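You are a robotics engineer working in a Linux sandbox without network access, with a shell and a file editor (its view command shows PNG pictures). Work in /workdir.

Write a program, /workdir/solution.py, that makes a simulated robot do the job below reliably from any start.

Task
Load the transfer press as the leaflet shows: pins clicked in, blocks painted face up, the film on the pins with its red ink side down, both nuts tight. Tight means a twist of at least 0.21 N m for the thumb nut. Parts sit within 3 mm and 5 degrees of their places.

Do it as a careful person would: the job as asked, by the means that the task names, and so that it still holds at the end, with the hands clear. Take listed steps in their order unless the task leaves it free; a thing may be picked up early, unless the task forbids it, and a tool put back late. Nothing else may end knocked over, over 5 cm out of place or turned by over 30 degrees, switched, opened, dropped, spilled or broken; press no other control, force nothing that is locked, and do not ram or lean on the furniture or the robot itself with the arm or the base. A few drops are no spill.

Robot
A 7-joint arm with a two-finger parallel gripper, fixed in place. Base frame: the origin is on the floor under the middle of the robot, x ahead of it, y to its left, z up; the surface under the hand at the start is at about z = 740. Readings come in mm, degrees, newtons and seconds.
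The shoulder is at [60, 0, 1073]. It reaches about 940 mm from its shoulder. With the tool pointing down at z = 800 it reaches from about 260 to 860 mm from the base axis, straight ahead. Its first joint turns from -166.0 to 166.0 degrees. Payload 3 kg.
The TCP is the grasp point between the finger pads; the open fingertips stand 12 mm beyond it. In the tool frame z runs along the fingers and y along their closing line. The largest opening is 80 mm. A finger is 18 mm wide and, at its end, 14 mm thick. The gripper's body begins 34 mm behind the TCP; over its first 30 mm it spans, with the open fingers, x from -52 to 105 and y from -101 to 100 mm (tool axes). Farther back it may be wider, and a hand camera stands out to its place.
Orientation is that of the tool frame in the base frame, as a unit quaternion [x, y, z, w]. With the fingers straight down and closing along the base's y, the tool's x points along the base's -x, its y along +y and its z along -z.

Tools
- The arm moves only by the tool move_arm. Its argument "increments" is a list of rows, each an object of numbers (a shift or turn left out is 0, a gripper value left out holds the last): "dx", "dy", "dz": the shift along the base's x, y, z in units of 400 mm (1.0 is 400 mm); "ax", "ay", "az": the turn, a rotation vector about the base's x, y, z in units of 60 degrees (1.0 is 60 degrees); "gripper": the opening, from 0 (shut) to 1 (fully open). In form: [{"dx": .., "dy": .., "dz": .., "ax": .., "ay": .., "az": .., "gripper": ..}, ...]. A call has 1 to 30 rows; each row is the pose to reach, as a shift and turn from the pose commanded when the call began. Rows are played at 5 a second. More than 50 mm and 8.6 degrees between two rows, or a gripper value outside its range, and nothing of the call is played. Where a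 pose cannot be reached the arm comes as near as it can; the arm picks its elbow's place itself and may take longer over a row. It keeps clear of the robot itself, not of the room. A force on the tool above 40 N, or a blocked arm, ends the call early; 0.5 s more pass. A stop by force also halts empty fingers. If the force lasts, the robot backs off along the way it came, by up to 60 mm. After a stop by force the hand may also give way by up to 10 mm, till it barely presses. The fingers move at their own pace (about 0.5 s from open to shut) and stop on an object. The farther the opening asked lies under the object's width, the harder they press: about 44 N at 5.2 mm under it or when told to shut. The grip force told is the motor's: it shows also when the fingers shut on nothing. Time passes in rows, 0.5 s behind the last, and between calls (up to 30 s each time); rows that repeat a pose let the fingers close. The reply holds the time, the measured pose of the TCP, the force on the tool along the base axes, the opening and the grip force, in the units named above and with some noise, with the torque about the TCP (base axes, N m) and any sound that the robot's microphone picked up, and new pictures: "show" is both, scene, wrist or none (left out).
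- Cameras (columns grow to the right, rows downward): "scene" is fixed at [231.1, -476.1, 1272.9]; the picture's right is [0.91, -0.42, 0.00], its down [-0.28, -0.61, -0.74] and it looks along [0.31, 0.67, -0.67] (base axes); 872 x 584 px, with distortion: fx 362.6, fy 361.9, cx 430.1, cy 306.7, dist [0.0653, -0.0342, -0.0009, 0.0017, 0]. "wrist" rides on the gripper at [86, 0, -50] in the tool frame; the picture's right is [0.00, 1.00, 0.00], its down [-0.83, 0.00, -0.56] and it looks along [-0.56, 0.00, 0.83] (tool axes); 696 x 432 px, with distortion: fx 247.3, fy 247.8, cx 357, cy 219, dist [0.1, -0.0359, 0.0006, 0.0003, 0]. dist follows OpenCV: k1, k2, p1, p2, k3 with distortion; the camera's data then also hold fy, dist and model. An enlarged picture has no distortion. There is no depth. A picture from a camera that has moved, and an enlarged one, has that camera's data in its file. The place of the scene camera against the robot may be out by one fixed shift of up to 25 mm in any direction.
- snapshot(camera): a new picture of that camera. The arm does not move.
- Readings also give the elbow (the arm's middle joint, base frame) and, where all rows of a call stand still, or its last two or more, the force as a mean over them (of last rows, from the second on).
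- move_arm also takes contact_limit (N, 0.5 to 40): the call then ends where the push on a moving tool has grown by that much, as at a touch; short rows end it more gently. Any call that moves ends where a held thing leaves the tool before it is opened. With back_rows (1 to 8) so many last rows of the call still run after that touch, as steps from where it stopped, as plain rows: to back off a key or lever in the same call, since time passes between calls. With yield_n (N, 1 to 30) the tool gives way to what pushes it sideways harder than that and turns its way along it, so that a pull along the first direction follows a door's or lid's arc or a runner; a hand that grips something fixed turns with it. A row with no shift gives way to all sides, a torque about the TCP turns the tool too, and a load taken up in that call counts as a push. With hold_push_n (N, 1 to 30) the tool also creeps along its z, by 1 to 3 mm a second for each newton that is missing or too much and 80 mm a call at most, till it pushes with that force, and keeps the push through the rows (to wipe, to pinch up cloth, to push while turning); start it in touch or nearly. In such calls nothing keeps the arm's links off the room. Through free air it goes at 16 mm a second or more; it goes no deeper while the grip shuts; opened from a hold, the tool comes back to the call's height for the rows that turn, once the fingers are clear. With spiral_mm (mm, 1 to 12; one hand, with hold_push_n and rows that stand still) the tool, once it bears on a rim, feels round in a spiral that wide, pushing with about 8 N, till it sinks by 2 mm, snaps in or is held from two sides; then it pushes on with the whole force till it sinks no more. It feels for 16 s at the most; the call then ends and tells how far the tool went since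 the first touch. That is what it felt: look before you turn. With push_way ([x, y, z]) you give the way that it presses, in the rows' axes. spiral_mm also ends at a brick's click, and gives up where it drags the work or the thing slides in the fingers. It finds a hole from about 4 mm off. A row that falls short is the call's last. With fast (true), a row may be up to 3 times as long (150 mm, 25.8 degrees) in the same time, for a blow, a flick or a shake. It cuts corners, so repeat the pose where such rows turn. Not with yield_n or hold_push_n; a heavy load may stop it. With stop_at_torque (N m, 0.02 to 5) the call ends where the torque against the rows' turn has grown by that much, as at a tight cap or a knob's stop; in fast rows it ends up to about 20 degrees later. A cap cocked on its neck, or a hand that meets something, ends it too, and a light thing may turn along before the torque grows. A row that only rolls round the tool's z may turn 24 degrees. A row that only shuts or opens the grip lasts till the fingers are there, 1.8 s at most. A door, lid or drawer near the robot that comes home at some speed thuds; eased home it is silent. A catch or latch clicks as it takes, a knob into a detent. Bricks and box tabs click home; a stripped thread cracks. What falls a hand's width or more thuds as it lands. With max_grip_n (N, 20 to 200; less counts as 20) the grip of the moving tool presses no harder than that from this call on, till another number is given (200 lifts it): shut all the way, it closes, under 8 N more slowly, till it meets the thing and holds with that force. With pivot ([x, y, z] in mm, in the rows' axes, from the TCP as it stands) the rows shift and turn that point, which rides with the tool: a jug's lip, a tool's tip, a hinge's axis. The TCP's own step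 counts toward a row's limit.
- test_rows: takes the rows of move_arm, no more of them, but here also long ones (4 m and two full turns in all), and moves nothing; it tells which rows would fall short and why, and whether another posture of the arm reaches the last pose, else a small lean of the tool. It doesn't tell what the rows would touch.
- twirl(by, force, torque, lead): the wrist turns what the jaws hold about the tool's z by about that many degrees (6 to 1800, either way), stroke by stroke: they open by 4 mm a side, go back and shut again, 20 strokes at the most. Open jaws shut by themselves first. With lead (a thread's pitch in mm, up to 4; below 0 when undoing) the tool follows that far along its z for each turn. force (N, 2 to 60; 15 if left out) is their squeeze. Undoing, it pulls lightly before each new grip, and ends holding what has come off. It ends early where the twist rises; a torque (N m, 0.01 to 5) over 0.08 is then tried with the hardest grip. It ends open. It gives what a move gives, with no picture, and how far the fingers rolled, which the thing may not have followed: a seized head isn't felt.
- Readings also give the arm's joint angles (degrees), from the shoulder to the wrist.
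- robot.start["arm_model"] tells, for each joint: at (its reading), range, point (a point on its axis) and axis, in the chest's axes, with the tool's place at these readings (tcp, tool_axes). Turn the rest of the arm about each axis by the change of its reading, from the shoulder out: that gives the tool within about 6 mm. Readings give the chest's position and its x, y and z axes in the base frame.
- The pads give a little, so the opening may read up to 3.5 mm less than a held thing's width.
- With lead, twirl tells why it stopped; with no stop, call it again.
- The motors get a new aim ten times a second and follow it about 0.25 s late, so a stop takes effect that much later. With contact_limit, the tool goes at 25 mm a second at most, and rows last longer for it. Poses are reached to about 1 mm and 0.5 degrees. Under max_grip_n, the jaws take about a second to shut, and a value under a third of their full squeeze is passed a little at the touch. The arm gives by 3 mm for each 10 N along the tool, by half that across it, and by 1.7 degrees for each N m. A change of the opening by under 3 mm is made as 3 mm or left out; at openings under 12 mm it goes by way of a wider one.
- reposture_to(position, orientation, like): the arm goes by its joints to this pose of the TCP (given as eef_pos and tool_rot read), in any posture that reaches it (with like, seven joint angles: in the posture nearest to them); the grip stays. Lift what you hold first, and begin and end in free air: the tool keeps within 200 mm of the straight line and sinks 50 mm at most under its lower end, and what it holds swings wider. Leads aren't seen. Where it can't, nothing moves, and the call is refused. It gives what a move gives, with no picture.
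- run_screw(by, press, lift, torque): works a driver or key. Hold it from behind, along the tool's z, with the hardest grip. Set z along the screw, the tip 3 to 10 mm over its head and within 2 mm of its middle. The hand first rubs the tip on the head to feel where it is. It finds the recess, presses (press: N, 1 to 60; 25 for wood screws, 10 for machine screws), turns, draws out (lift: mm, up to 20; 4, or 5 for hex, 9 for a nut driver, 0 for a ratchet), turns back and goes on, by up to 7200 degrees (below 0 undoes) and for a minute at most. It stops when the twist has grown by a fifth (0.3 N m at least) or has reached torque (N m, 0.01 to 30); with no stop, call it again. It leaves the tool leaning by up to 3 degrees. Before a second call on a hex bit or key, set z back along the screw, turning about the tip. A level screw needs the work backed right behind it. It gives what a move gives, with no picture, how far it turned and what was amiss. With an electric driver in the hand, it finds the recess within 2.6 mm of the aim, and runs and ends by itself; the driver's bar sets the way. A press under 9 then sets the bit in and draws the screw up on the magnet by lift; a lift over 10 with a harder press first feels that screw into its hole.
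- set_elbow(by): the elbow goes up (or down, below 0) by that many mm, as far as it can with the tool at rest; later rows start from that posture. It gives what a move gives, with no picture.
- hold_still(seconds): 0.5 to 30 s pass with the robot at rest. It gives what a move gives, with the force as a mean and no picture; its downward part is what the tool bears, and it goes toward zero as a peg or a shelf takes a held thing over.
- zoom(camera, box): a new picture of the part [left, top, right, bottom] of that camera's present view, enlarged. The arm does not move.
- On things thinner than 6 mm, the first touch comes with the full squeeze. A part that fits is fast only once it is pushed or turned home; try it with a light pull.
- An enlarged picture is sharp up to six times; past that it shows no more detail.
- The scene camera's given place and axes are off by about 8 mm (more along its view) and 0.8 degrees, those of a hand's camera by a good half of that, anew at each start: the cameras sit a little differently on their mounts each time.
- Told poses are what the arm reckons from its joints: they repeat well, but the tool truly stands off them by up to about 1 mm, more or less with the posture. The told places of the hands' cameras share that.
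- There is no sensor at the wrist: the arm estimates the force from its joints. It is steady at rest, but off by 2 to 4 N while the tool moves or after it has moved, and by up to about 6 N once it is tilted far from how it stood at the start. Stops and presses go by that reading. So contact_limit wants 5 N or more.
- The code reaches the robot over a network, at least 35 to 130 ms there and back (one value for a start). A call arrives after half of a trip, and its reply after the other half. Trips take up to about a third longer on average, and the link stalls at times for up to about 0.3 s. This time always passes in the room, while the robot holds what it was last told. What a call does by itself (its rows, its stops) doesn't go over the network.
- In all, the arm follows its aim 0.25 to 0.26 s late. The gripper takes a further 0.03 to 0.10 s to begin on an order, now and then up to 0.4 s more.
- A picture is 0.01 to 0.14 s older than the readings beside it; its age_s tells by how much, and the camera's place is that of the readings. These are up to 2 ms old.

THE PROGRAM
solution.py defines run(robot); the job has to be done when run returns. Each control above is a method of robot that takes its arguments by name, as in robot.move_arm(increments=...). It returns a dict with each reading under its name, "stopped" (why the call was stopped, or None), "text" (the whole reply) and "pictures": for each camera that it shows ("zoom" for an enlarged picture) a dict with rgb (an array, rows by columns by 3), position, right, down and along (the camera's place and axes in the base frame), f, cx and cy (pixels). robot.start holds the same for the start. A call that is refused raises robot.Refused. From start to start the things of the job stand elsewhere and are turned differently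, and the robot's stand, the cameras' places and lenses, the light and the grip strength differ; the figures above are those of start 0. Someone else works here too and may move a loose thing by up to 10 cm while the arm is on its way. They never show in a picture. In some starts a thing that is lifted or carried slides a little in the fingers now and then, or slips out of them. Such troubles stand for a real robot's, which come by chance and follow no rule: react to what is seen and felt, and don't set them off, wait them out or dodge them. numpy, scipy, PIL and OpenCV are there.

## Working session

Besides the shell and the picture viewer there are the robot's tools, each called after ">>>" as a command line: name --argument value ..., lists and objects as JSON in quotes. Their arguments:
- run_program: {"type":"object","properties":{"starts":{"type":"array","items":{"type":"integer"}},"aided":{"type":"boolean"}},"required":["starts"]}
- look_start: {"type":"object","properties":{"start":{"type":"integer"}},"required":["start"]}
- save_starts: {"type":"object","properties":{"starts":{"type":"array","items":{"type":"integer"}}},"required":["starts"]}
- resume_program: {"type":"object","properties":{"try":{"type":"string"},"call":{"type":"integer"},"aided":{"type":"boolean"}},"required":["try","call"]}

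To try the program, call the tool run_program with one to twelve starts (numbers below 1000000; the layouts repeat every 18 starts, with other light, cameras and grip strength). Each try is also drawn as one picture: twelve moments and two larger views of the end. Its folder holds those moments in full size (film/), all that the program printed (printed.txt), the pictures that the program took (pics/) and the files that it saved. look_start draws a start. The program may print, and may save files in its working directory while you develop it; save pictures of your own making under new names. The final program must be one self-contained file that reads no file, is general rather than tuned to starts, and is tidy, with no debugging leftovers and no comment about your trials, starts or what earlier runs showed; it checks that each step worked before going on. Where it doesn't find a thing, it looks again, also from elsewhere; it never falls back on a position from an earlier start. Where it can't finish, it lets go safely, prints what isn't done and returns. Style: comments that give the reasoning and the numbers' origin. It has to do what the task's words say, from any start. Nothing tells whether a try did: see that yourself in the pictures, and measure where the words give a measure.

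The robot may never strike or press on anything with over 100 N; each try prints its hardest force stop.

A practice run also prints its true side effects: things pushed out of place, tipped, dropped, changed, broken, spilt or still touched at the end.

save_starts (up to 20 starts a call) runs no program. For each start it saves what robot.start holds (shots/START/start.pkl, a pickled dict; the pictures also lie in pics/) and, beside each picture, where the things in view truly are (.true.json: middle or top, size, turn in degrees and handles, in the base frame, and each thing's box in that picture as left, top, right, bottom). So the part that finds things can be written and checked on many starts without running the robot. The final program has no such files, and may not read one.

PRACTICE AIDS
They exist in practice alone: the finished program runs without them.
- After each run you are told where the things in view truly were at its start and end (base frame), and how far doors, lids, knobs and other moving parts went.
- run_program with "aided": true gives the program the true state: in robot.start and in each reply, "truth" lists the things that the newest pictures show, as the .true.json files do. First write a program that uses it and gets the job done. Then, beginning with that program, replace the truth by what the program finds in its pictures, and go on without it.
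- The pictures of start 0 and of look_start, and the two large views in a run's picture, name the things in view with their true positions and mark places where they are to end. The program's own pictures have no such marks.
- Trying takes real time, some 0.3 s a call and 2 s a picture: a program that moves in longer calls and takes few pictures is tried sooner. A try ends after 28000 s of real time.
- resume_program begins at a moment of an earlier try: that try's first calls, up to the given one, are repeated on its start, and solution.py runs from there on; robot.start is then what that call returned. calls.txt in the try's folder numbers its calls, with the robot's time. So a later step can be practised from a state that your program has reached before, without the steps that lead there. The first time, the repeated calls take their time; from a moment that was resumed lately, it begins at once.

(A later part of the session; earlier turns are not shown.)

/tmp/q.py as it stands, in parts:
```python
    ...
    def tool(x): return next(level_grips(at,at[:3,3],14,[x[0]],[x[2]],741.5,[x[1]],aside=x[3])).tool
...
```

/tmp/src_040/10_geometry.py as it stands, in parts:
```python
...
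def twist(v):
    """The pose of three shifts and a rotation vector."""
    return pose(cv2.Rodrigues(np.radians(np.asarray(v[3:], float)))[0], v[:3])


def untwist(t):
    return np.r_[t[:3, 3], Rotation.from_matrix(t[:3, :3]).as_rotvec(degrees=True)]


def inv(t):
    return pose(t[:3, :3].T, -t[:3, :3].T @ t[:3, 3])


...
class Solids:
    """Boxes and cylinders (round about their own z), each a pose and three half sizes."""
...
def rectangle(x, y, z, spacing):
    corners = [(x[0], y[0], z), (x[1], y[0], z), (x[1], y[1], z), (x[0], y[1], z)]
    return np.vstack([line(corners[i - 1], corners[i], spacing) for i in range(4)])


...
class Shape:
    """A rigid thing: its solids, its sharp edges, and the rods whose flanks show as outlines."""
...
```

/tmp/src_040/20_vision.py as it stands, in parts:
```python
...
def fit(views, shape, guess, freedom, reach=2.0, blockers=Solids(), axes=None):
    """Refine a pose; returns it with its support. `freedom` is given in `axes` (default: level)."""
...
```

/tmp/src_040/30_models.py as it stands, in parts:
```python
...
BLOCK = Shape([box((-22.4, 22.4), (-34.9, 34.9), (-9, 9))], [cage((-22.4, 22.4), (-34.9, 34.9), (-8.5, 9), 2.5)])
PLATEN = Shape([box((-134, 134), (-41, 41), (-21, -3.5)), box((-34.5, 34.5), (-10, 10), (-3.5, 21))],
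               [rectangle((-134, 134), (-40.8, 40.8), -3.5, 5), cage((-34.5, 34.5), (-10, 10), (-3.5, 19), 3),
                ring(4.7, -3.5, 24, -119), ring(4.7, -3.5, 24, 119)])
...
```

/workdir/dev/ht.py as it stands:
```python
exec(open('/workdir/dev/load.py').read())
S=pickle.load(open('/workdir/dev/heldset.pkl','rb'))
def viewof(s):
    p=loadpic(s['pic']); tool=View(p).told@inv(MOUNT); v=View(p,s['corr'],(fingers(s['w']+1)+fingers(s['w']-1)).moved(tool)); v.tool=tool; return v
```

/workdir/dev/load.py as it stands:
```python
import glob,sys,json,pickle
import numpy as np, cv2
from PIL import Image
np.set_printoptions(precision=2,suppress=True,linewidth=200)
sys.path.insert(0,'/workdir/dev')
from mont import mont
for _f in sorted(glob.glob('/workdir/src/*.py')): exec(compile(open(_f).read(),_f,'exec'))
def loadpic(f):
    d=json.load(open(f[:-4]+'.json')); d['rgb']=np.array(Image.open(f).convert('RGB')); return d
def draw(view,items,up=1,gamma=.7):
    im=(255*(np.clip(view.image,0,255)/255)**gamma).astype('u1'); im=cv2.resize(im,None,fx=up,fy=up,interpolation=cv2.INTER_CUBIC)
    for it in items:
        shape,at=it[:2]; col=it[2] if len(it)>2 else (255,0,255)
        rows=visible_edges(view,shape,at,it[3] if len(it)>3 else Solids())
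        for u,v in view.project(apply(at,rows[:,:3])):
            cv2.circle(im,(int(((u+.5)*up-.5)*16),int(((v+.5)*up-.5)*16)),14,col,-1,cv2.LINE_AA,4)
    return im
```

View /tmp/m.png

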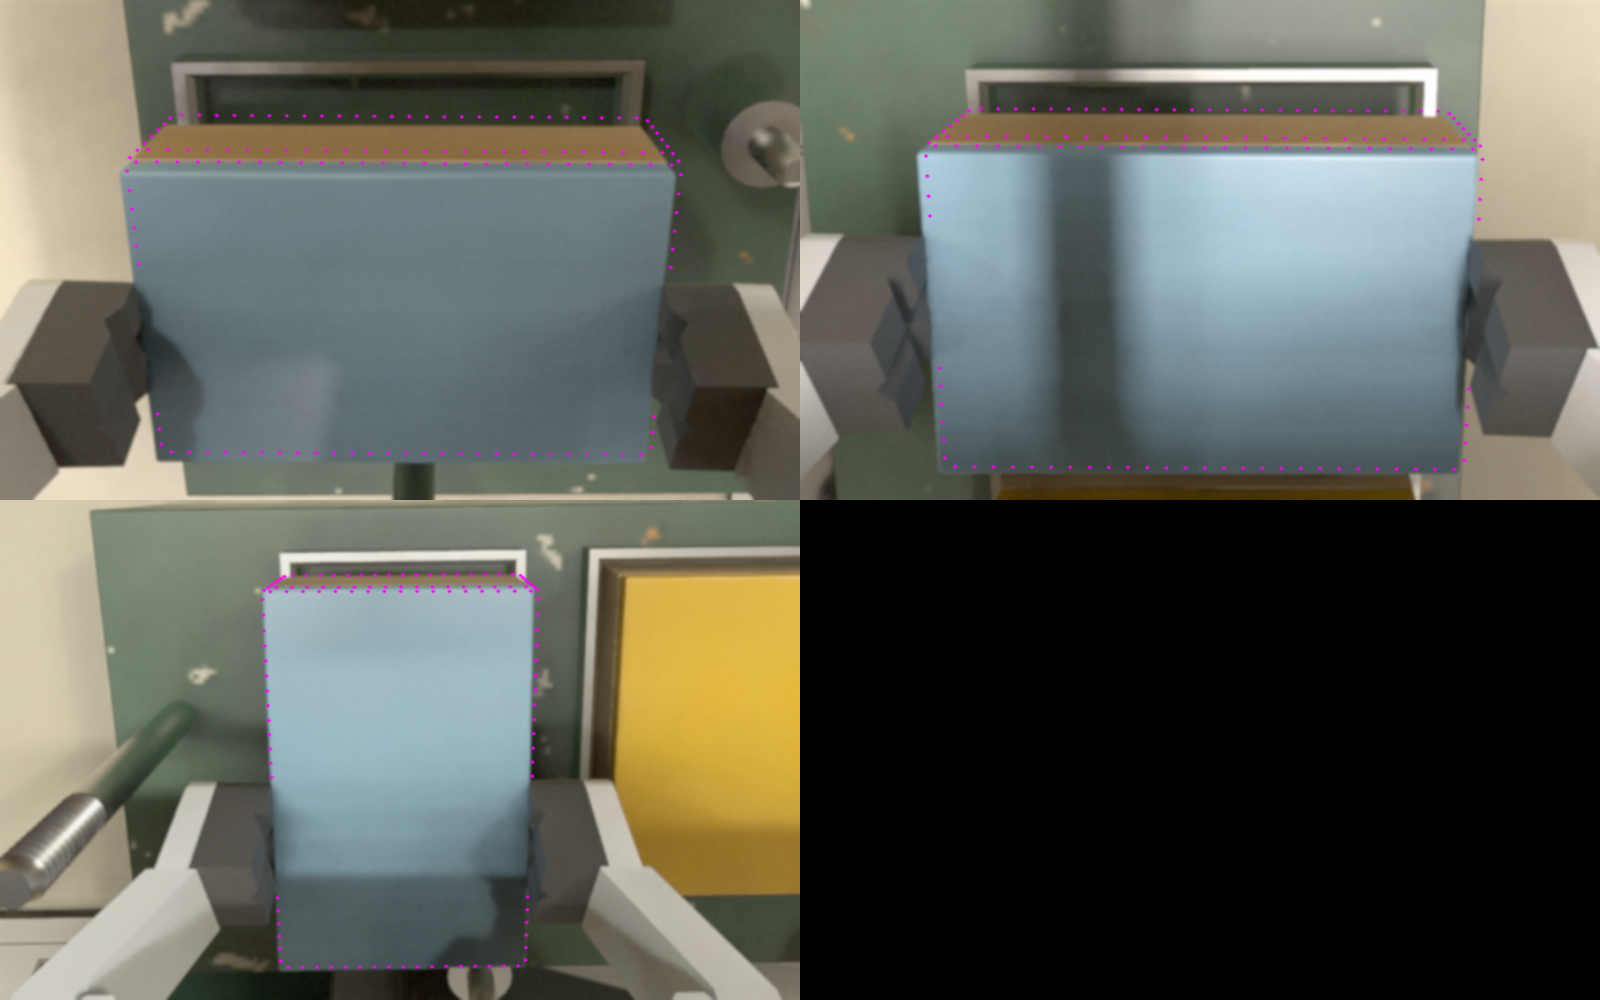

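```bash
cd /workdir; cat > /tmp/a.py <<'EOF'
exec(open('/workdir/dev/ht.py').read())
B2=Shape(list(BLOCK.solids),[BLOCK.edges,rectangle((-22.4,22.4),(-34.9,34.9),5,2.5)])
def f(v,sh,hold):
    best=(0,None)
    for k,(x,z,tip) in enumerate(sorted(itertools.product((0,-2,2,-5,5),(0,-5,5,10,15),(0,-10,10)),key=np.linalg.norm)):
        at,sc=fit([v],sh,v.tool@twist((x,0,z,0,tip,0))@hold,(2,.4,2,.7,4,.7),2.,Solids(),v.tool)
        best=max(best,(sc-np.linalg.norm((x,z,tip))/200,at),key=lambda b:b[0])
        if k>1 and best[0]>.7: break
    sc,at=best
    return sc,untwist(inv(v.tool)@at@inv(hold))[4],*(inv(v.tool)@at-hold)[[0,2],3],k
R=[]
for s in S:
    v=viewof(s); a=f(v,B2 if 'block' in s['name'] else PLATEN,s['hold']); R.append(a)
    if abs(a[1])>1.2 or a[4]>2 or abs(a[2])>1.3 or abs(a[3])>1.3: print(s['run'],s['name'],np.array(a))
EOF
python3 /tmp/a.py
```

```text
035_start72 yellow block [ 0.93  0.02 -1.39 -0.61  2.  ]
035_start72 platen [ 0.75  0.3  -2.57  0.34  2.  ]
035_start75 platen [ 0.78  0.18 -2.38  0.53  2.  ]
035_start76 white block [ 0.88  0.44  0.85 -1.73  2.  ]
035_start76 blue block [ 0.86  1.21  0.54 -1.89  2.  ]
035_start76 platen [ 0.8  -0.23 -2.28  0.41  2.  ]
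035_start78 platen [ 0.77  0.25 -2.13 -0.03  2.  ]
035_start82 platen [ 0.74  0.43 -1.73 -0.6   2.  ]
035_start83 platen [ 0.75 -0.08 -2.36  0.1   2.  ]
035_start84 blue block [ 0.8  -0.18 -1.53 -0.3   2.  ]
035_start84 platen [ 0.76  0.23 -2.36  0.45  2.  ]
040_start88 platen [ 0.83  0.2  -1.58 -0.14  2.  ]
040_start89 platen [ 0.81 -0.23 -1.69 -0.21  2.  ]
040_start90 platen [ 0.78  0.44 -1.85  0.03  2.  ]
040_start91 platen [ 0.72  1.15 -1.56 -0.35  2.  ]
040_start92 blue block [ 0.76 -0.95 -1.51 -0.23  2.  ]
040_start93 platen [ 0.75  0.55 -2.32 -0.13  2.  ]
040_start94 platen [ 0.78  0.34 -2.5   0.96  2.  ]
040_start95 platen [ 0.81  0.35 -1.8  -0.21  2.  ]
040_start96 blue block [ 0.73 -2.   -0.29  0.33  2.  ]
040_start96 platen [ 0.73  0.95  0.84  9.93 17.  ]
040_start96 platen [ 0.76  0.59 -1.45 -0.33  2.  ]
```

```bash
cd /workdir; cat src/60_cell.py; sed -n '/^def hand_down/,/^$/p' src/10_geometry.py; cat /tmp/ed.py
```

```text
# ---------------------------------------------------------------------------------------------
# The robot at the bench: what stands where, and getting about without touching it.
# ---------------------------------------------------------------------------------------------

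def hand_down(yaw, lean=0.0, slope=0.0):
    """A tool pose whose camera looks along `yaw`. Leaning raises the camera's side; `slope` is the closing line's."""
    return turn(Z, yaw) @ turn(X, slope) @ turn(Y, lean) @ DOWN


# The arm lags and cuts corners by some mm at speed, so it crosses the bench with this much room.
ROOMY = 14
# Loose parts may have been moved since they were seen; with that room over this, the hand clears them.
CLUTTER = Solids([box((-400, 400), (-215, 254), (0, 11))])

Held = collections.namedtuple("Held", "name shape hold")      # `hold` is its pose in the tool frame


class Cell:
    def __init__(self, robot):
        self.robot, self.arm = robot, Arm(robot)
        self.press = self.bench = None       # the press is loose; the bench's frame is where it first stood
        self.things = {}                     # name: (shape, pose)
        self.held = None
        self.scene_correction = np.eye(4)

    def covers(self, without=()):
        return Solids(solid for name, (shape, at) in self.things.items() if name not in without
                      for solid in shape.solids.moved(at))

    def obstacles(self, without=()):
        return PRESS.solids.moved(self.press) + (ROOM + WALL).moved(self.bench) + self.covers(without)

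    def posture(self, tool, obstacles, joints=None):
        """Joints for a tool pose at which wrist and forearm touch nothing; or None."""
        kinematics = self.arm.kinematics
        joints = kinematics.natural(tool) if joints is None else kinematics.solve(tool, joints)
        if joints is None or (kinematics.links(joints).gaps(obstacles + kinematics.BODY).min() < 5
                              or PALM.moved(tool).gaps(kinematics.BODY).min() < 20):
            return None
        return joints

    def body(self, opening):
        """The hand with what it holds, in the tool frame."""
        held = self.held.shape.solids.moved(self.held.hold) if self.held else Solids()
        return PALM + fingers(opening) + held

    def way_out(self, tool, body, obstacles):
        """The nearest pose, straight from `tool`, above which the way up is free; or None."""
        # The hand may stay as close to things as it is, but come no closer.
        least = min(3, self.clearance([tool], body, obstacles) - 0.5)
        ways = [-tool[:3, 2]] + [turn(Z, a)[:3, 0] for a in range(0, 360, 45)]
        for step in [np.zeros(3)] + [length * way for length in (25, 50, 90) for way in ways]:
            out = shift(*step) @ tool
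            if (self.clearance([tool, out, shift(z=150) @ out], body, obstacles) > least
                    and (not step.any() or self.posture(out, obstacles) is not None)):
                return out
        return None

    def travel(self, target, opening=None):
        """Go to a pose, getting out from under things first and in under them last."""
        arm, obstacles = self.arm, self.obstacles()
        bodies = self.body(arm.width), self.body(arm.width if opening is None else opening)
        first, last = (self.way_out(t, body, obstacles) for t, body in zip((arm.tool, target), bodies))
        if last is None or self.posture(target, obstacles) is None:
            raise Trouble("a pose is out of reach")
        # The arm lets its elbow sink sideways over time, but the plans reckon with it up.
        if abs(arm.joints[2]) > 25:
            arm.note(self.robot.set_elbow(by=200))
            dbg("elbow", arm.joints)
        if first is not None and distance(first, arm.tool) > 1:
            arm.go([first], mm=10)
        body = bodies[0] + bodies[1]
        # Close to the wall or to the robot itself the hand has no room to turn.
        detours = [], [self.hub(last)], [self.hub(arm.tool), self.hub(last)]
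        if not any(self.cross([*stops, last], lift, body, opening) for stops in detours for lift in (0, 100)):
            dbg("HUB", rel(self, arm.tool), arm.joints, rel(self, target))
            arm.follow([shift(z=max(0, BENCH_Z + 260 - arm.tool[2, 3])) @ arm.tool], mm=20, opening=opening)
            self.reposture(shift(z=BENCH_Z + 300 - last[2, 3]) @ self.hub(last))
            if not any(self.cross([last], lift, body, opening) for lift in (0, 100, 200)):
                raise Trouble("there is no free way to a pose")
        if distance(last, target) > 1:
            arm.go([target], mm=10)

    def hub(self, tool):
        """A pose drawn in or out till the wrist is at an easy distance from the shoulder's axis."""
        out = (apply(tool, (0, 0, -210)) - self.arm.kinematics.points[0]) * (1, 1, 0)
        return shift(*unit(out) * np.clip(np.linalg.norm(out), 380, 480) - out) @ tool

    def route(self, stops, lift, body):
        """The way through the stops, no higher over what stands between than is safe, so that
        nothing has far to fall; or None. It runs at least `lift` above its lower end."""
        kinematics, pace = self.arm.kinematics, 20 if self.held else 35
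        way, joints = [self.arm.tool.copy()], self.arm.joints
        for start, stop in zip(way + stops, stops):
            goal = kinematics.natural(stop)
            if goal is None:
                return None
            # The hand turns as it would if all joints ran evenly, which is the way that they allow.
            count = max(steps_between(start, stop, pace, 7), int(np.abs(goal - joints).max() / 8))
            way += [pose(kinematics.forward(joints + p * (goal - joints))[0][:3, :3], between(start, stop, p)[:3, 3])
                    for p in np.arange(1, count) / count] + [stop.copy()]
            joints = goal
        terrain = PRESS.solids.moved(self.press) + (ROOM + CLUTTER).moved(self.bench) + self.covers()
        low = min(way[0][2, 3], way[-1][2, 3]) + lift
        for t in way:
            t[2, 3] = low if self.held else max(low, t[2, 3])
            while (lack := ROOMY - body.moved(t).gaps(terrain).min()) > 0:
                t[2, 3] += max(lack, 5)
        # Each height is kept for a step before and behind, and reached by a slope.
        heights = np.array([t[2, 3] for t in way])
        for i, t in enumerate(way):
            t[2, 3] = (heights - 1.5 * pace * np.maximum(np.abs(np.arange(len(way)) - i) - 1, 0)).max()
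        return way

    def cross(self, stops, lift, body, opening):
        """Up, along the route and down. Returns whether it is clear and within the arm's reach."""
        arm, obstacles, way = self.arm, self.obstacles(), self.route(stops, lift, body)
        if way is None:
            return False
        # Only the wall can be closer than ROOMY. The hand may stay as close to it as it is at either end.
        room = self.clearance(way, body, obstacles)
        if (room < min(7, *(self.clearance([t], body, obstacles) - 0.7 for t in (way[0], way[-1])))
                or not self.reaches(way + stops[-1:], obstacles)):
            return False
        dbg("cross", len(stops), lift, room, len(way), round(max(t[2, 3] for t in way) - BENCH_Z)) if self.held or len(stops) > 1 or lift or room < 10 else 0
        if distance(arm.tool, way[0]) > 1:
            arm.go(way[:1], mm=20)
        arm.go(way[1:], opening=opening, **({} if room > 10 else dict(mm=12, degrees=3)))
        if distance(stops[-1], way[-1]) > 1:
            arm.go(stops[-1:], mm=20)
        return True

    @staticmethod
    def clearance(way, body, obstacles):
        return min(body.moved(t).gaps(obstacles).min() for t in way[:1] + cut(way, 12, 6))

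    def reaches(self, way, obstacles):
        joints = self.arm.joints
        for t in cut([self.arm.tool] + way, 40, 15):
            joints = self.posture(t, obstacles, joints)
            if joints is None:
                return False
        return True

    def reposture(self, target):
        like = self.arm.kinematics.natural(target)
        try:
            self.arm.note(self.robot.reposture_to(
                position=target[:3, 3].tolist(), like=(self.arm.joints if like is None else like).tolist(),
                orientation=Rotation.from_matrix(target[:3, :3]).as_quat().tolist()))
        except self.robot.Refused as refusal:
            raise Trouble(f"the arm cannot change its posture ({refusal})")

    def lookout(self, point, away, yaw, slant=0.0, covers=Solids()):
        """A reachable pose whose camera is `away` from a point and sees it `slant` off plumb.

        The camera looks along `yaw` if it can and `covers` hide nothing, else as near to that as it can."""
        obstacles, hand, choices = self.obstacles(), PALM + fingers(80), []
        marks = patch(shift(*point), 10)
        for back, off, more in itertools.product((0, 40, 80, 140), range(-180, 180, 20), (0, 15, 30, 45)):
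            if slant + more <= 50:
                # At a lean of 34 degrees the camera looks straight down; less spares the reach.
                tool = hand_down(yaw + off, 20 - slant - more)
                eye = point + (away + back) * (turn(Z, yaw + off) @ turn(Y, -slant - more))[:3, 2]
                tool[:3, 3] = eye - tool[:3, :3] @ MOUNT[:3, 3]
                choices.append((back + abs(off) / 2 + 3 * more + 400 * covers.hide(marks, eye).mean(), tool))
        for _, tool in sorted(choices, key=lambda choice: choice[0]):
            if (self.arm.kinematics.may_reach(tool) and hand.moved(tool).gaps(obstacles).min() > 20
                    and self.posture(tool, obstacles) is not None and self.way_out(tool, hand, obstacles) is not None):
                return tool
        raise Trouble("there is no place to look from")

    def look(self, at, half, *viewpoint):
        """An enlarged picture of the patch +-half round the pose `at`."""
        self.travel(self.lookout(at[:3, 3], *viewpoint), 80)
        view = self.arm.zoom(patch(at, *half))
        view.subject = at, half
        return view

    def scene_view(self, points):
        """An enlarged picture from the fixed camera that takes in the points."""
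        lens = View(self.robot.start["pictures"]["scene"], self.scene_correction)
        self.arm.note(self.robot.hold_still(seconds=0.5))
        reply = self.robot.zoom(camera="scene", box=lens.frame_round(points))
        return View(reply["pictures"]["zoom"], self.scene_correction, (PALM + fingers(self.arm.width)).moved(self.arm.tool))

    @property
    def facing(self):
        return heading(self.bench[:3, 1])

    def find_press(self):
        arm, start = self.arm, self.robot.start["pictures"]
        self.press, score = spot_press(arm.view(start["wrist"]))
        if score < 0.7:
            self.press, score = max((self.press, score), spot_press(View(start["scene"])), key=lambda f: f[1])
        # Failing that, look round from high above everything.
        for yaw in (45, 0, 90, -45, -90):
            if score > 0.6:
                break
            arm.go([shift(z=1150 - arm.tool[2, 3]) @ arm.tool])
            self.reposture(turn(Z, yaw) @ shift(480, 0, 1150) @ DOWN)
            self.press, score = spot_press(arm.snapshot())
        if score <= 0.6:
            raise Trouble("the press is nowhere in sight")
        self.press[2, 3] = BENCH_Z
        self.bench = self.press
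        overall = self.scene_view(patch(self.press, 190, 110, BED))
        # Until the bench has been looked over, all beside the press counts as tall as the film.
        self.things["unseen"] = (Shape([box((side * 130, side * 420), (-220, 200), (0, 160)) for side in (-1, 1)]), self.press)
        views, sightings = [], []
        # Views from several sides tell the camera's seat from the press's place; those from over
        # its two ends tell its heading from a roll of the camera.
        for x, yaw, slant in ((0, 0, 0), (70, 70, 20), (70, 0, 35), (-70, 0, 0), (-70, -70, 20), (0, -140, 0)):
            self.travel(self.lookout(apply(self.press, (x, 0, BED + 15)), 270, self.facing + yaw, slant))
            view = arm.zoom(patch(self.press, 150, 75, BED + 15))
            seen, score = sight_press(view, self.press, 15 if views else 60)
            if score > 0.6:
                if not views:
                    self.press = self.bench = levelled(seen)
                views.append(view)
                sightings.append(seen)
        if len(views) < 3:
            raise Trouble("the press could not be made out from close by")
        self.press, arm.correction = calibrate(views, *seat_from_sightings(views, sightings, self.press))
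        self.bench = self.press
        # The fixed camera's told place may be out by 33 mm; the press shows by how much.
        seen, score = sight_press(overall, self.press, 45)
        if score > 0.6:
            self.scene_correction = inv(overall.told) @ self.press @ inv(seen) @ overall.told
        dbg("scene", score, untwist(inv(self.press) @ seen))
        dbg("calibrated", untwist(self.press), untwist(arm.correction), [support([v], PRESS, self.press) for v in views])
        dbg("  per view", np.array([untwist(inv(self.press @ shift(z=BED)) @ fit([v], PRESS, self.press, (1, 1, 1, .1, .1, .1), .5)[0] @ shift(z=BED))[:3] for v in views]).ravel())
def ed(p,*pairs):
    p='/workdir/'+p; s=open(p).read()
    for a,b in zip(pairs[::2],pairs[1::2]):
        if isinstance(a,tuple):
            i=s.index(a[0]); j=s.index(a[1],i) if a[1] else len(s); s=s[:i]+b+s[j:]
        else:
            assert s.count(a)==1,(s.count(a),a); s=s.replace(a,b)
    open(p,'w').write(s)
```

```bash
cd /workdir; cat src/65_finder.py; cat dev/p.py dev/par.sh
```

```text
# ---------------------------------------------------------------------------------------------
# Looking the bench over, and finding again what has been moved or has slipped from the hand.
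# ---------------------------------------------------------------------------------------------

PARTS = {"first pin": PIN, "second pin": PIN, "white block": BLOCK, "yellow block": BLOCK, "blue block": BLOCK,
         "film": FILM, "platen": PLATEN, "first collar": COLLAR, "second collar": COLLAR,
         "first nut": NUT, "second nut": NUT}
THINGS = {**PARTS, "board": BOARD, "holder": HOLDER}
# Patches that cover the bench round the press: middle, half sizes, and a heading of the camera
# that keeps the hand off the wall and the leaflet.
ZONES = [(-265, -115, 145, 110, 0), (-305, 135, 100, 130, 90), (-10, -135, 150, 90, 0),
         (230, -120, 150, 105, 0), (305, 90, 110, 170, 60)]
BENCH_MIDDLE, BENCH_HALF = (0, 20), (400, 235)
SURE, LIKELY = 0.78, 0.55                    # support of a thing seen beyond doubt, and of one seen well enough
STRIKING = 0.012                             # the least density of edges that a part in plain sight has


class Lost(Trouble):
    """A part is not where it was seen, or no longer in the hand."""


def credible(sighting):
    """A shiny pin mirrors the bench, so that much of its outline fades."""
    return sighting.support > (0.45 if sighting.shape is PIN else LIKELY)


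def corners(shape, at, margin):
    points = apply(at, shape.edges[:, :3])
    return np.vstack([points + margin * way for way in (X, -X, Y, -Y, Z, -Z)])


def floors_in(known, frame, half):
    grid = itertools.product(range(-half[0], half[0], 20), range(-half[1], half[1], 20), [0])
    return sorted({floor for point in apply(frame, list(grid)) for floor in floors_near(known, point, 0)})


class Finder(Cell):
    def __init__(self, robot):
        super().__init__(robot)
        self.placed = set()
        self.stations = {}                   # views that can be taken again, to see what is new
        self.hints = {}                      # likely poses of each lost thing; the first is where it was lost

    def overview(self, *offsets):
        views = []
        for (x, y, *half, yaw), offset in itertools.product(ZONES, offsets):
            with contextlib.suppress(Trouble):
                views.append(self.look(self.bench @ shift(x, y, 8), half, 310, self.facing + yaw + offset))
                self.stations[x, y, offset] = views[-1]
        return views

    def survey(self):
        """Find everything on the bench; what two views of each zone leave out is sought from more sides."""
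        views, tried = [], []
        for offsets in ((0, 60), (-60,), (150,)):
            views += self.overview(*offsets)
            self.find_furniture(views)
            if "unseen" not in self.things:
                self.find_blocks(views)
                self.find_small(views, tried)
            if all(name in self.things for name in PARTS):
                return
        if "unseen" in self.things:
            raise Trouble("the film is nowhere in sight")

    def note_press(self):
        """Keep views of the press and of the gap behind it, where things may come to fall."""
        self.stations["press"] = self.review()
        with contextlib.suppress(Trouble):
            self.stations["gap"] = self.look(self.press @ shift(0, 85, 10), (170, 30), 250, self.facing + 180, 0,
                                             self.obstacles())

    def loaded_press(self):
        """The press with the parts that sit in it, as one shape: they hide most of its own edges."""
        parts = [(PRESS, np.eye(4))] + [(shape, inv(self.press) @ at) for name, (shape, at) in self.things.items()
                                        if name in self.placed]
        return Shape([solid for shape, at in parts for solid in shape.solids.moved(at)],
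                     [np.c_[apply(at, edges[:, :3]), edges[:, 3:] @ at[:3, :3].T]
                      for shape, at in parts for edges in [shape.edges]], PRESS.flanks, PRESS.spacing)

    def review(self, yaw=0):
        """Look at the press from above, and follow it if it has shifted. Returns the picture."""
        view = self.look(self.press @ shift(0, -15, BED + 18), (150, 95), 250, self.facing + yaw)
        shape, settings = self.loaded_press(), ((2, 2, 0.3, 0, 0, 0.7), 2, self.covers(without=self.placed))
        guesses = [at for _, at in search([view], shape, [self.press @ turn(Z, a / 2) for a in range(-6, 7)], 8, 0.5)]
        seen, score = best_fit([view], shape, [self.press, *guesses], *settings)
        if score < 0.45:
            wide = self.arm.snapshot()
            guesses = [at for _, at in search([wide], shape, [self.press @ turn(Z, a) for a in range(-30, 31, 2)], 110, 1.5)]
            seen, score = best_fit([wide, view], shape, guesses, *settings)
        dbg("review", score, untwist(inv(self.press) @ seen)[[0, 1, 2, 5]])
        # One picture is good to about half a mm.
        if score > 0.45 and np.linalg.norm(patch(seen, 135, 59) - patch(self.press, 135, 59), axis=1).max() > 0.7:
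            self.follow_press(levelled(seen))
        return view

    def follow_press(self, press):
        moved, self.press = press @ inv(self.press), press
        self.things.update({name: (shape, moved @ at) for name, (shape, at) in self.things.items() if name in self.placed})

    def sight_large(self, views, shape, count=1):
        known = self.obstacles(without=["unseen"])
        tiles = [apply(self.bench, (x, y, 0)) for x in (-300, -100, 100, 300) for y in (-120, 20, 160)]
        found = []
        for sighting in find_large(views, shape, tiles, 100, known, count + 2):
            if sighting.support > LIKELY and fits_in(shape, sighting.at, known):
                found.append(sighting.at)
                known += shape.solids.moved(sighting.at)
        return found

    def find_furniture(self, views):
        for name in ("platen", "board", "holder"):
            for at in [] if name in self.things else self.sight_large(views, THINGS[name])[:1]:
                self.things[name] = (THINGS[name], at)
        if "holder" in self.things and "film" not in self.things:
            self.find_film()

    def find_film(self):
        """Whether the film stands in the holder's slot, holes down. From above, the holder's ends are unclear."""
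        holder = self.things["holder"][1]
        if holder[:3, 1] @ self.bench[:3, 1] < 0:
            holder = holder @ turn(Z, 180)
        known = self.obstacles(without=["unseen", "holder", "film"])
        for slant, yaw in ((45, 0), (35, 30), (35, -30)):
            self.travel(self.lookout(apply(holder, (0, 0, 60)), 270, heading(holder[:3, 1]) + yaw, slant), 80)
            view = self.arm.zoom(np.vstack([patch(holder @ IN_SLOT, 135, 85), patch(holder, 135, 40)]))
            guesses = [holder @ shift(x) @ IN_SLOT for x in range(-32, 33, 8)]
            film, score = best_fit([view], FILM, guesses, (5, 5, 0.5, 3, 3, 2), 5, known + HOLDER.solids.moved(holder))
            dbg("film", score, rel(self, film)); keep(view, [(FILM, film)])
            if score > LIKELY:
                guesses = [holder @ shift((inv(holder) @ film)[0, 3] + x) for x in (-6, 0, 6)]
                holder, score = best_fit([view], HOLDER, guesses, (3, 2, 0, 0, 0, 1), 3, known + FILM.solids.moved(film))
                dbg("holder", score, rel(self, holder))
                self.things.update(film=(FILM, green_up([view], film)), holder=(HOLDER, holder))
                self.things.pop("unseen", None)
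                return True
        return False

    def find_blocks(self, views):
        """The blocks are told apart by their order in blueness, in the view where glare pales each one least."""
        def blueness(at):
            top = patch(at, 14, 24, 9)
            return max((tint(view, top)[1] for view in best_views(views, top, self.obstacles(), 4)), key=abs, default=0)

        missing = [name for name in ("yellow block", "white block", "blue block") if name not in self.things]
        found = self.sight_large(views, BLOCK, len(missing))[:len(missing)] if missing else []
        dbg("tints", [blueness(at) for at in found])
        if len(found) == len(missing):
            self.things.update((name, (BLOCK, at)) for name, at in zip(missing, sorted(found, key=blueness)))

    def paint_up(self, name):
        """A block's edges are the same both ways up, so it is looked at from two sides for its paint."""
        at, known, faces = self.things[name][1], self.obstacles(without=[name]), []
        for yaw in heading(at[:3, 2]) + np.array([0, 180]):
            view = self.look(at, (45, 45), 150, yaw, 35, near(known, at[:3, 3], 200))
            sight = side_in_sight(view, at)
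            blue = tint(view, patch(at, 14, 24, 9 * np.sign(sight)))[1]
            dbg("face", sight, blue); keep(view, [(BLOCK, at)])
            # Bare wood reads -0.9 to -0.45; white and blue over -0.3, and yellow under -1.2 but in glare.
            faces.append((abs(sight) > 0.25, -1.05 - blue if name == "yellow block" else blue + 0.37, sight))
        _, paint, sight = max(faces)
        self.things[name] = (BLOCK, at if paint * sight > 0 else at @ turn(Y, 180))

    def find_small(self, views, tried):
        """Find the pins, collars and nuts that are missing. `tried` gathers the places that have had a closer look."""
        def missing():
            return {PARTS[name] for name in PARTS if name not in self.things} & set(SMALL)

        def fresh(place):
            return all(np.linalg.norm(place - other) > 12 for other in tried)

        frame = self.bench @ shift(*BENCH_MIDDLE)
        # First what is plain to see; with that masked out, what needs a closer look; then on top of other things.
        for closer, highest in ((False, 16), (True, 16), (True, 85)):
            known, shapes, hints = self.obstacles(), missing() - (set() if closer else {PIN}), []
            floors = [floor for floor in floors_in(known, frame, BENCH_HALF) if floor <= BENCH_Z + highest]
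            floors = floors if highest > 16 else {floors[0], floors[-1]}
            for density, place in lumps(views, frame, BENCH_HALF, floors, known)[:8] if shapes else ():
                seeing = best_views(views, patch(shift(*place), 15), known, 1)
                if density > STRIKING and fresh(place) and seeing:
                    hints.append((identify(seeing, place, 15, shapes, known), place))
            for seen, place in sorted(hints, key=lambda hint: -hint[0].support):
                dbg("lump", apply(inv(self.bench), place), seen.support, seen.shape and sname(seen.shape))
                if seen.support < SURE:
                    if not (closer and missing() and fresh(place)):
                        continue
                    tried.append(place)
                    seen = self.inspect(seen.at[:3, 3] if seen.support > 0.45 else place, 15, missing(), self.obstacles())[0]
                if seen.shape in missing() and credible(seen) and not clashes(*seen[1:], self.obstacles()):
                    self.things[next(name for name in PARTS if PARTS[name] is seen.shape and name not in self.things)] = seen[1:]
                    tried.append(seen.at[:3, 3])

    def inspect(self, place, reach, shapes, known):
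        """Look at a place from close by, and from more sides while it is not clear what lies there
        in one of its usual ways. Returns the Sighting and the views."""
        size = max(np.ptp(shape.edges[:, :3]) for shape in shapes) / 2 + reach + 8
        views, seen = [], Sighting(0, None, None)
        for yaw, slant in ((0, 0), (100, 25), (-100, 25)):
            try:
                views.append(self.look(shift(*place), (size, size), 100 + 1.2 * size, self.facing + yaw, slant,
                                       near(known, place, 200)))
            except Trouble:
                continue
            seen = identify(views, place, reach, shapes, known)
            dbg("inspect", len(views), seen.support, seen.shape and (sname(seen.shape), rel(self, seen.at)))
            keep(views[-1], [seen[1:]] if seen.shape else [])
            # A pin's shadow has the pin's outline; only a second view shows which of them is raised.
            if seen.support > SURE or len(views) > 1 and not 0.35 < seen.support < 0.65:
                break
        return seen, views

    def make_out(self, name, guess, reach):
        """Whether a thing is at or near a guessed pose, however it lies. If so, its pose is noted."""
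        shape, known = THINGS[name], self.obstacles(without=[name, "film" if name == "holder" else name])
        seen, views = self.inspect(guess[:3, 3], reach, {shape}, known)
        if name in PARTS and seen.support < 0.7 and len(views) > 1:
            fallen = identify_fallen(views, guess, reach, shape, known)
            dbg("fallen", fallen.support, fallen.shape and rel(self, fallen.at)); keep(views[-1], [fallen[1:]] if fallen.shape else [])
            # With all its freedom, such a fit always gains a little.
            seen = fallen if fallen.support > max(seen.support + 0.1, LIKELY) else seen
        if credible(seen):
            self.things[name] = (shape, green_up(views, seen.at) if shape is FILM else seen.at)
        return credible(seen)

    def novelties(self, key, shape):
        """Take a station's view again. Returns the places of what is new in it, as (density, place)."""
        before, known = self.stations[key], self.obstacles()
        frame, half = before.subject
        self.travel(before.tool, 80)
        view = self.arm.zoom(patch(frame, *half))
        view.before = before
        if key in ("press", "gap"):
            found = [(density, landing(view, place, known))
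                     for density, place in lumps([view], frame, half, [frame[2, 3] - 8], None, shape.radius)]
        else:
            floors = [floor for floor in floors_in(known, frame, half) if floor < BENCH_Z + BED]
            found = lumps([view], frame, half, floors, known, shape.radius)
        dbg("novel", str(key), *[(round(float(d), 3), apply(inv(self.bench), p).round().tolist()) for d, p in found[:3]])
        return found[:3]

    def leads(self, name):
        """Guesses at a lost thing's pose, the likeliest first: its hints, then what is new on the bench."""
        lost_at, *hints = self.hints.get(name, [self.bench])
        yield from hints
        faint = []
        for key in sorted(self.stations, key=lambda key: distance(self.stations[key].subject[0], lost_at)):
            with contextlib.suppress(Trouble):
                found = self.novelties(key, THINGS[name])
                yield from (shift(*place) for density, place in found if density > STRIKING)
                faint += found
        yield from (shift(*place) for _, place in sorted(faint, key=lambda f: -f[0])[:8])

    def locate(self, name):
        """Search for a thing that is missing; in the end, look the whole bench over afresh."""
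        reach, tried = np.clip(THINGS[name].radius, 15, 70), []
        if name == "film":
            self.examine("holder")
            if self.find_film():
                return
        for guess in self.leads(name):
            if all(distance(guess, other) > 0.6 * reach for other in tried):
                tried.append(guess)
                if self.make_out(name, guess, reach):
                    return
        self.survey()
        if name not in self.things:
            raise Trouble(f"the {name} is nowhere in sight")

    def examine(self, name):
        """Note a thing's pose from a fresh, close look."""
        if name in self.things:
            at = self.things[name][1]
            if not (self.find_film() if name == "film" and abs(tilt(at) - 90) < 10 else self.make_out(name, at, 12)):
                del self.things[name]
                self.hints[name] = [at]
        if name not in self.things:
            self.locate(name)
        if THINGS[name] is BLOCK and name in self.hints:
            self.paint_up(name)

    def confirm(self, name):
        """A part's pose as seen from the hand that hovers over it, unless it is hidden from there."""
        shape, at = self.things[name]
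        view, known = self.arm.zoom(corners(shape, at, 6)), self.obstacles(without=[name])
        if len(visible_edges(view, shape, at, known)) <= 0.3 * len(visible_edges(view, shape, at, Solids())):
            return at
        guesses = [shift(x, y) @ at for x, y in ((0, 0), (1.5, 0), (-1.5, 0), (0, 1.5), (0, -1.5))]
        seen, score = best_fit([view], shape, guesses, (1.5, 1.5, 0.3, 0, 0, 2), 1.5, known)
        dbg("confirm", name, score, untwist(seen @ inv(at))[5], (seen - at)[:3, 3]); keep(view, [(shape, seen)])
        if score < 0.35:
            raise Lost(f"the {name} is no longer where it was")
        return at if shape is FILM else seen
exec(open('dev/load.py').read()); exec(open('dev/data.py').read()); exec(open('dev/exp.py').read())
import time
cv2.setNumThreads(1)
def dbg(*a): pass
class R: pass
def cell(s):
    r=R(); r.start=start_of(s); c=Loader(r); c.press,th=pickle.load(open(f'dev/things{s}.pkl','rb')); c.bench=c.press
    c.things={k:(SHAPES[S],at) for k,(S,at) in th.items()}
    return c
def desc(c,t):
    r=inv(c.press)@t; return '%d/%d'%(heading(-r[:3,0]),np.degrees(np.arcsin(r[2,0])))
def short(n): return n.replace('first ','1').replace('second ','2').replace(' block','')
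def goals_of(c,n):
    if PARTS[n] is FILM:
        hinge = c.press @ shift(0, PIN_HOLES[0][1], BLOCK_TOP + 8)
        return [(angle, hinge @ turn(X, -angle) @ shift(y=-FILM_HOLE_Y)) for angle in (18, 24, 30, 36)]
    return c.goals(n)
if __name__=='__main__':
  for s in map(int,sys.argv[1:]):
    c=cell(s); out=[]; t0=time.time()
    for n in PARTS:
        G=goals_of(c,n); o=''
        if n=='film':
            for m,(S,at) in list(c.things.items()):
                if S in SMALL and S.solids.moved(at).gaps(UNDER_TAB.moved(c.press)).min()<0:
                    _,p,f=c.next_move(m,c.parks(m)); o+='[%s %s]'%(short(m),p and '%d%s'%(p.cost,f)); c.things[m]=(S,p.goal)
        for k in range(5):
            m,p,final=c.next_move(n,G)
            tw=n.replace('first','second')
            if not p and k==0 and tw!=n: c.things[n],c.things[tw]=c.things[tw],c.things[n]; o+='swap>'; continue
            if not p:
                t1=time.time(); T=c.drag_plan(n)
                if T: o+='drag%d(%s,%ds)>'%(distance(*T),desc(c,T[0]),time.time()-t1); c.things[n]=(PARTS[n],T[1]@inv(T[0])@c.things[n][1]); continue
                o+='STUCK'; c.things[n]=(PARTS[n],G[0][1]); break
            if final and PARTS[n] is PIN:
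                hole=SEATS[n][:2]; tool=shift(z=24)@p.goal@inv(p.grip.hold); O=c.obstacles(without=[n]); body=PALM+fingers(14)+PIN.solids.moved(p.grip.hold)
                o+='via'+''.join('%d'%(c.clearance([w:=shift(*c.press[:3,:2]@(x-hole[0],POCKET_Y-hole[1]))@tool,tool],body,O)>4 and c.posture(w,O) is not None) for x in (hole[0],hole[0]/2,0))+'/'
            c.things[m]=(PARTS[m],p.goal if m!='film' else c.press@shift(0,-16,59))
            if final: o+='%d'%p.cost; break
            o+=(short(m) if m!=n else '')+('perch' if p.goal[2,3]>770 else 'park')+('R' if p.grip.rough else '')+'%d>'%p.cost
        c.placed.add(n); out.append(short(n)+':'+o)
    print(s,' '.join(out),'t%.0f'%(time.time()-t0),flush=True)
#!/bin/bash
export OMP_NUM_THREADS=1 OPENBLAS_NUM_THREADS=1; cd /workdir; f=$1; shift; A=(); B=(); i=0
for s in "$@"; do if ((i%2)); then B+=($s); else A+=($s); fi; i=$((i+1)); done
python3 $f ${A[@]} > /tmp/a.txt 2>&1 & python3 $f ${B[@]} > /tmp/b.txt 2>&1; wait; cat /tmp/a.txt /tmp/b.txt
```

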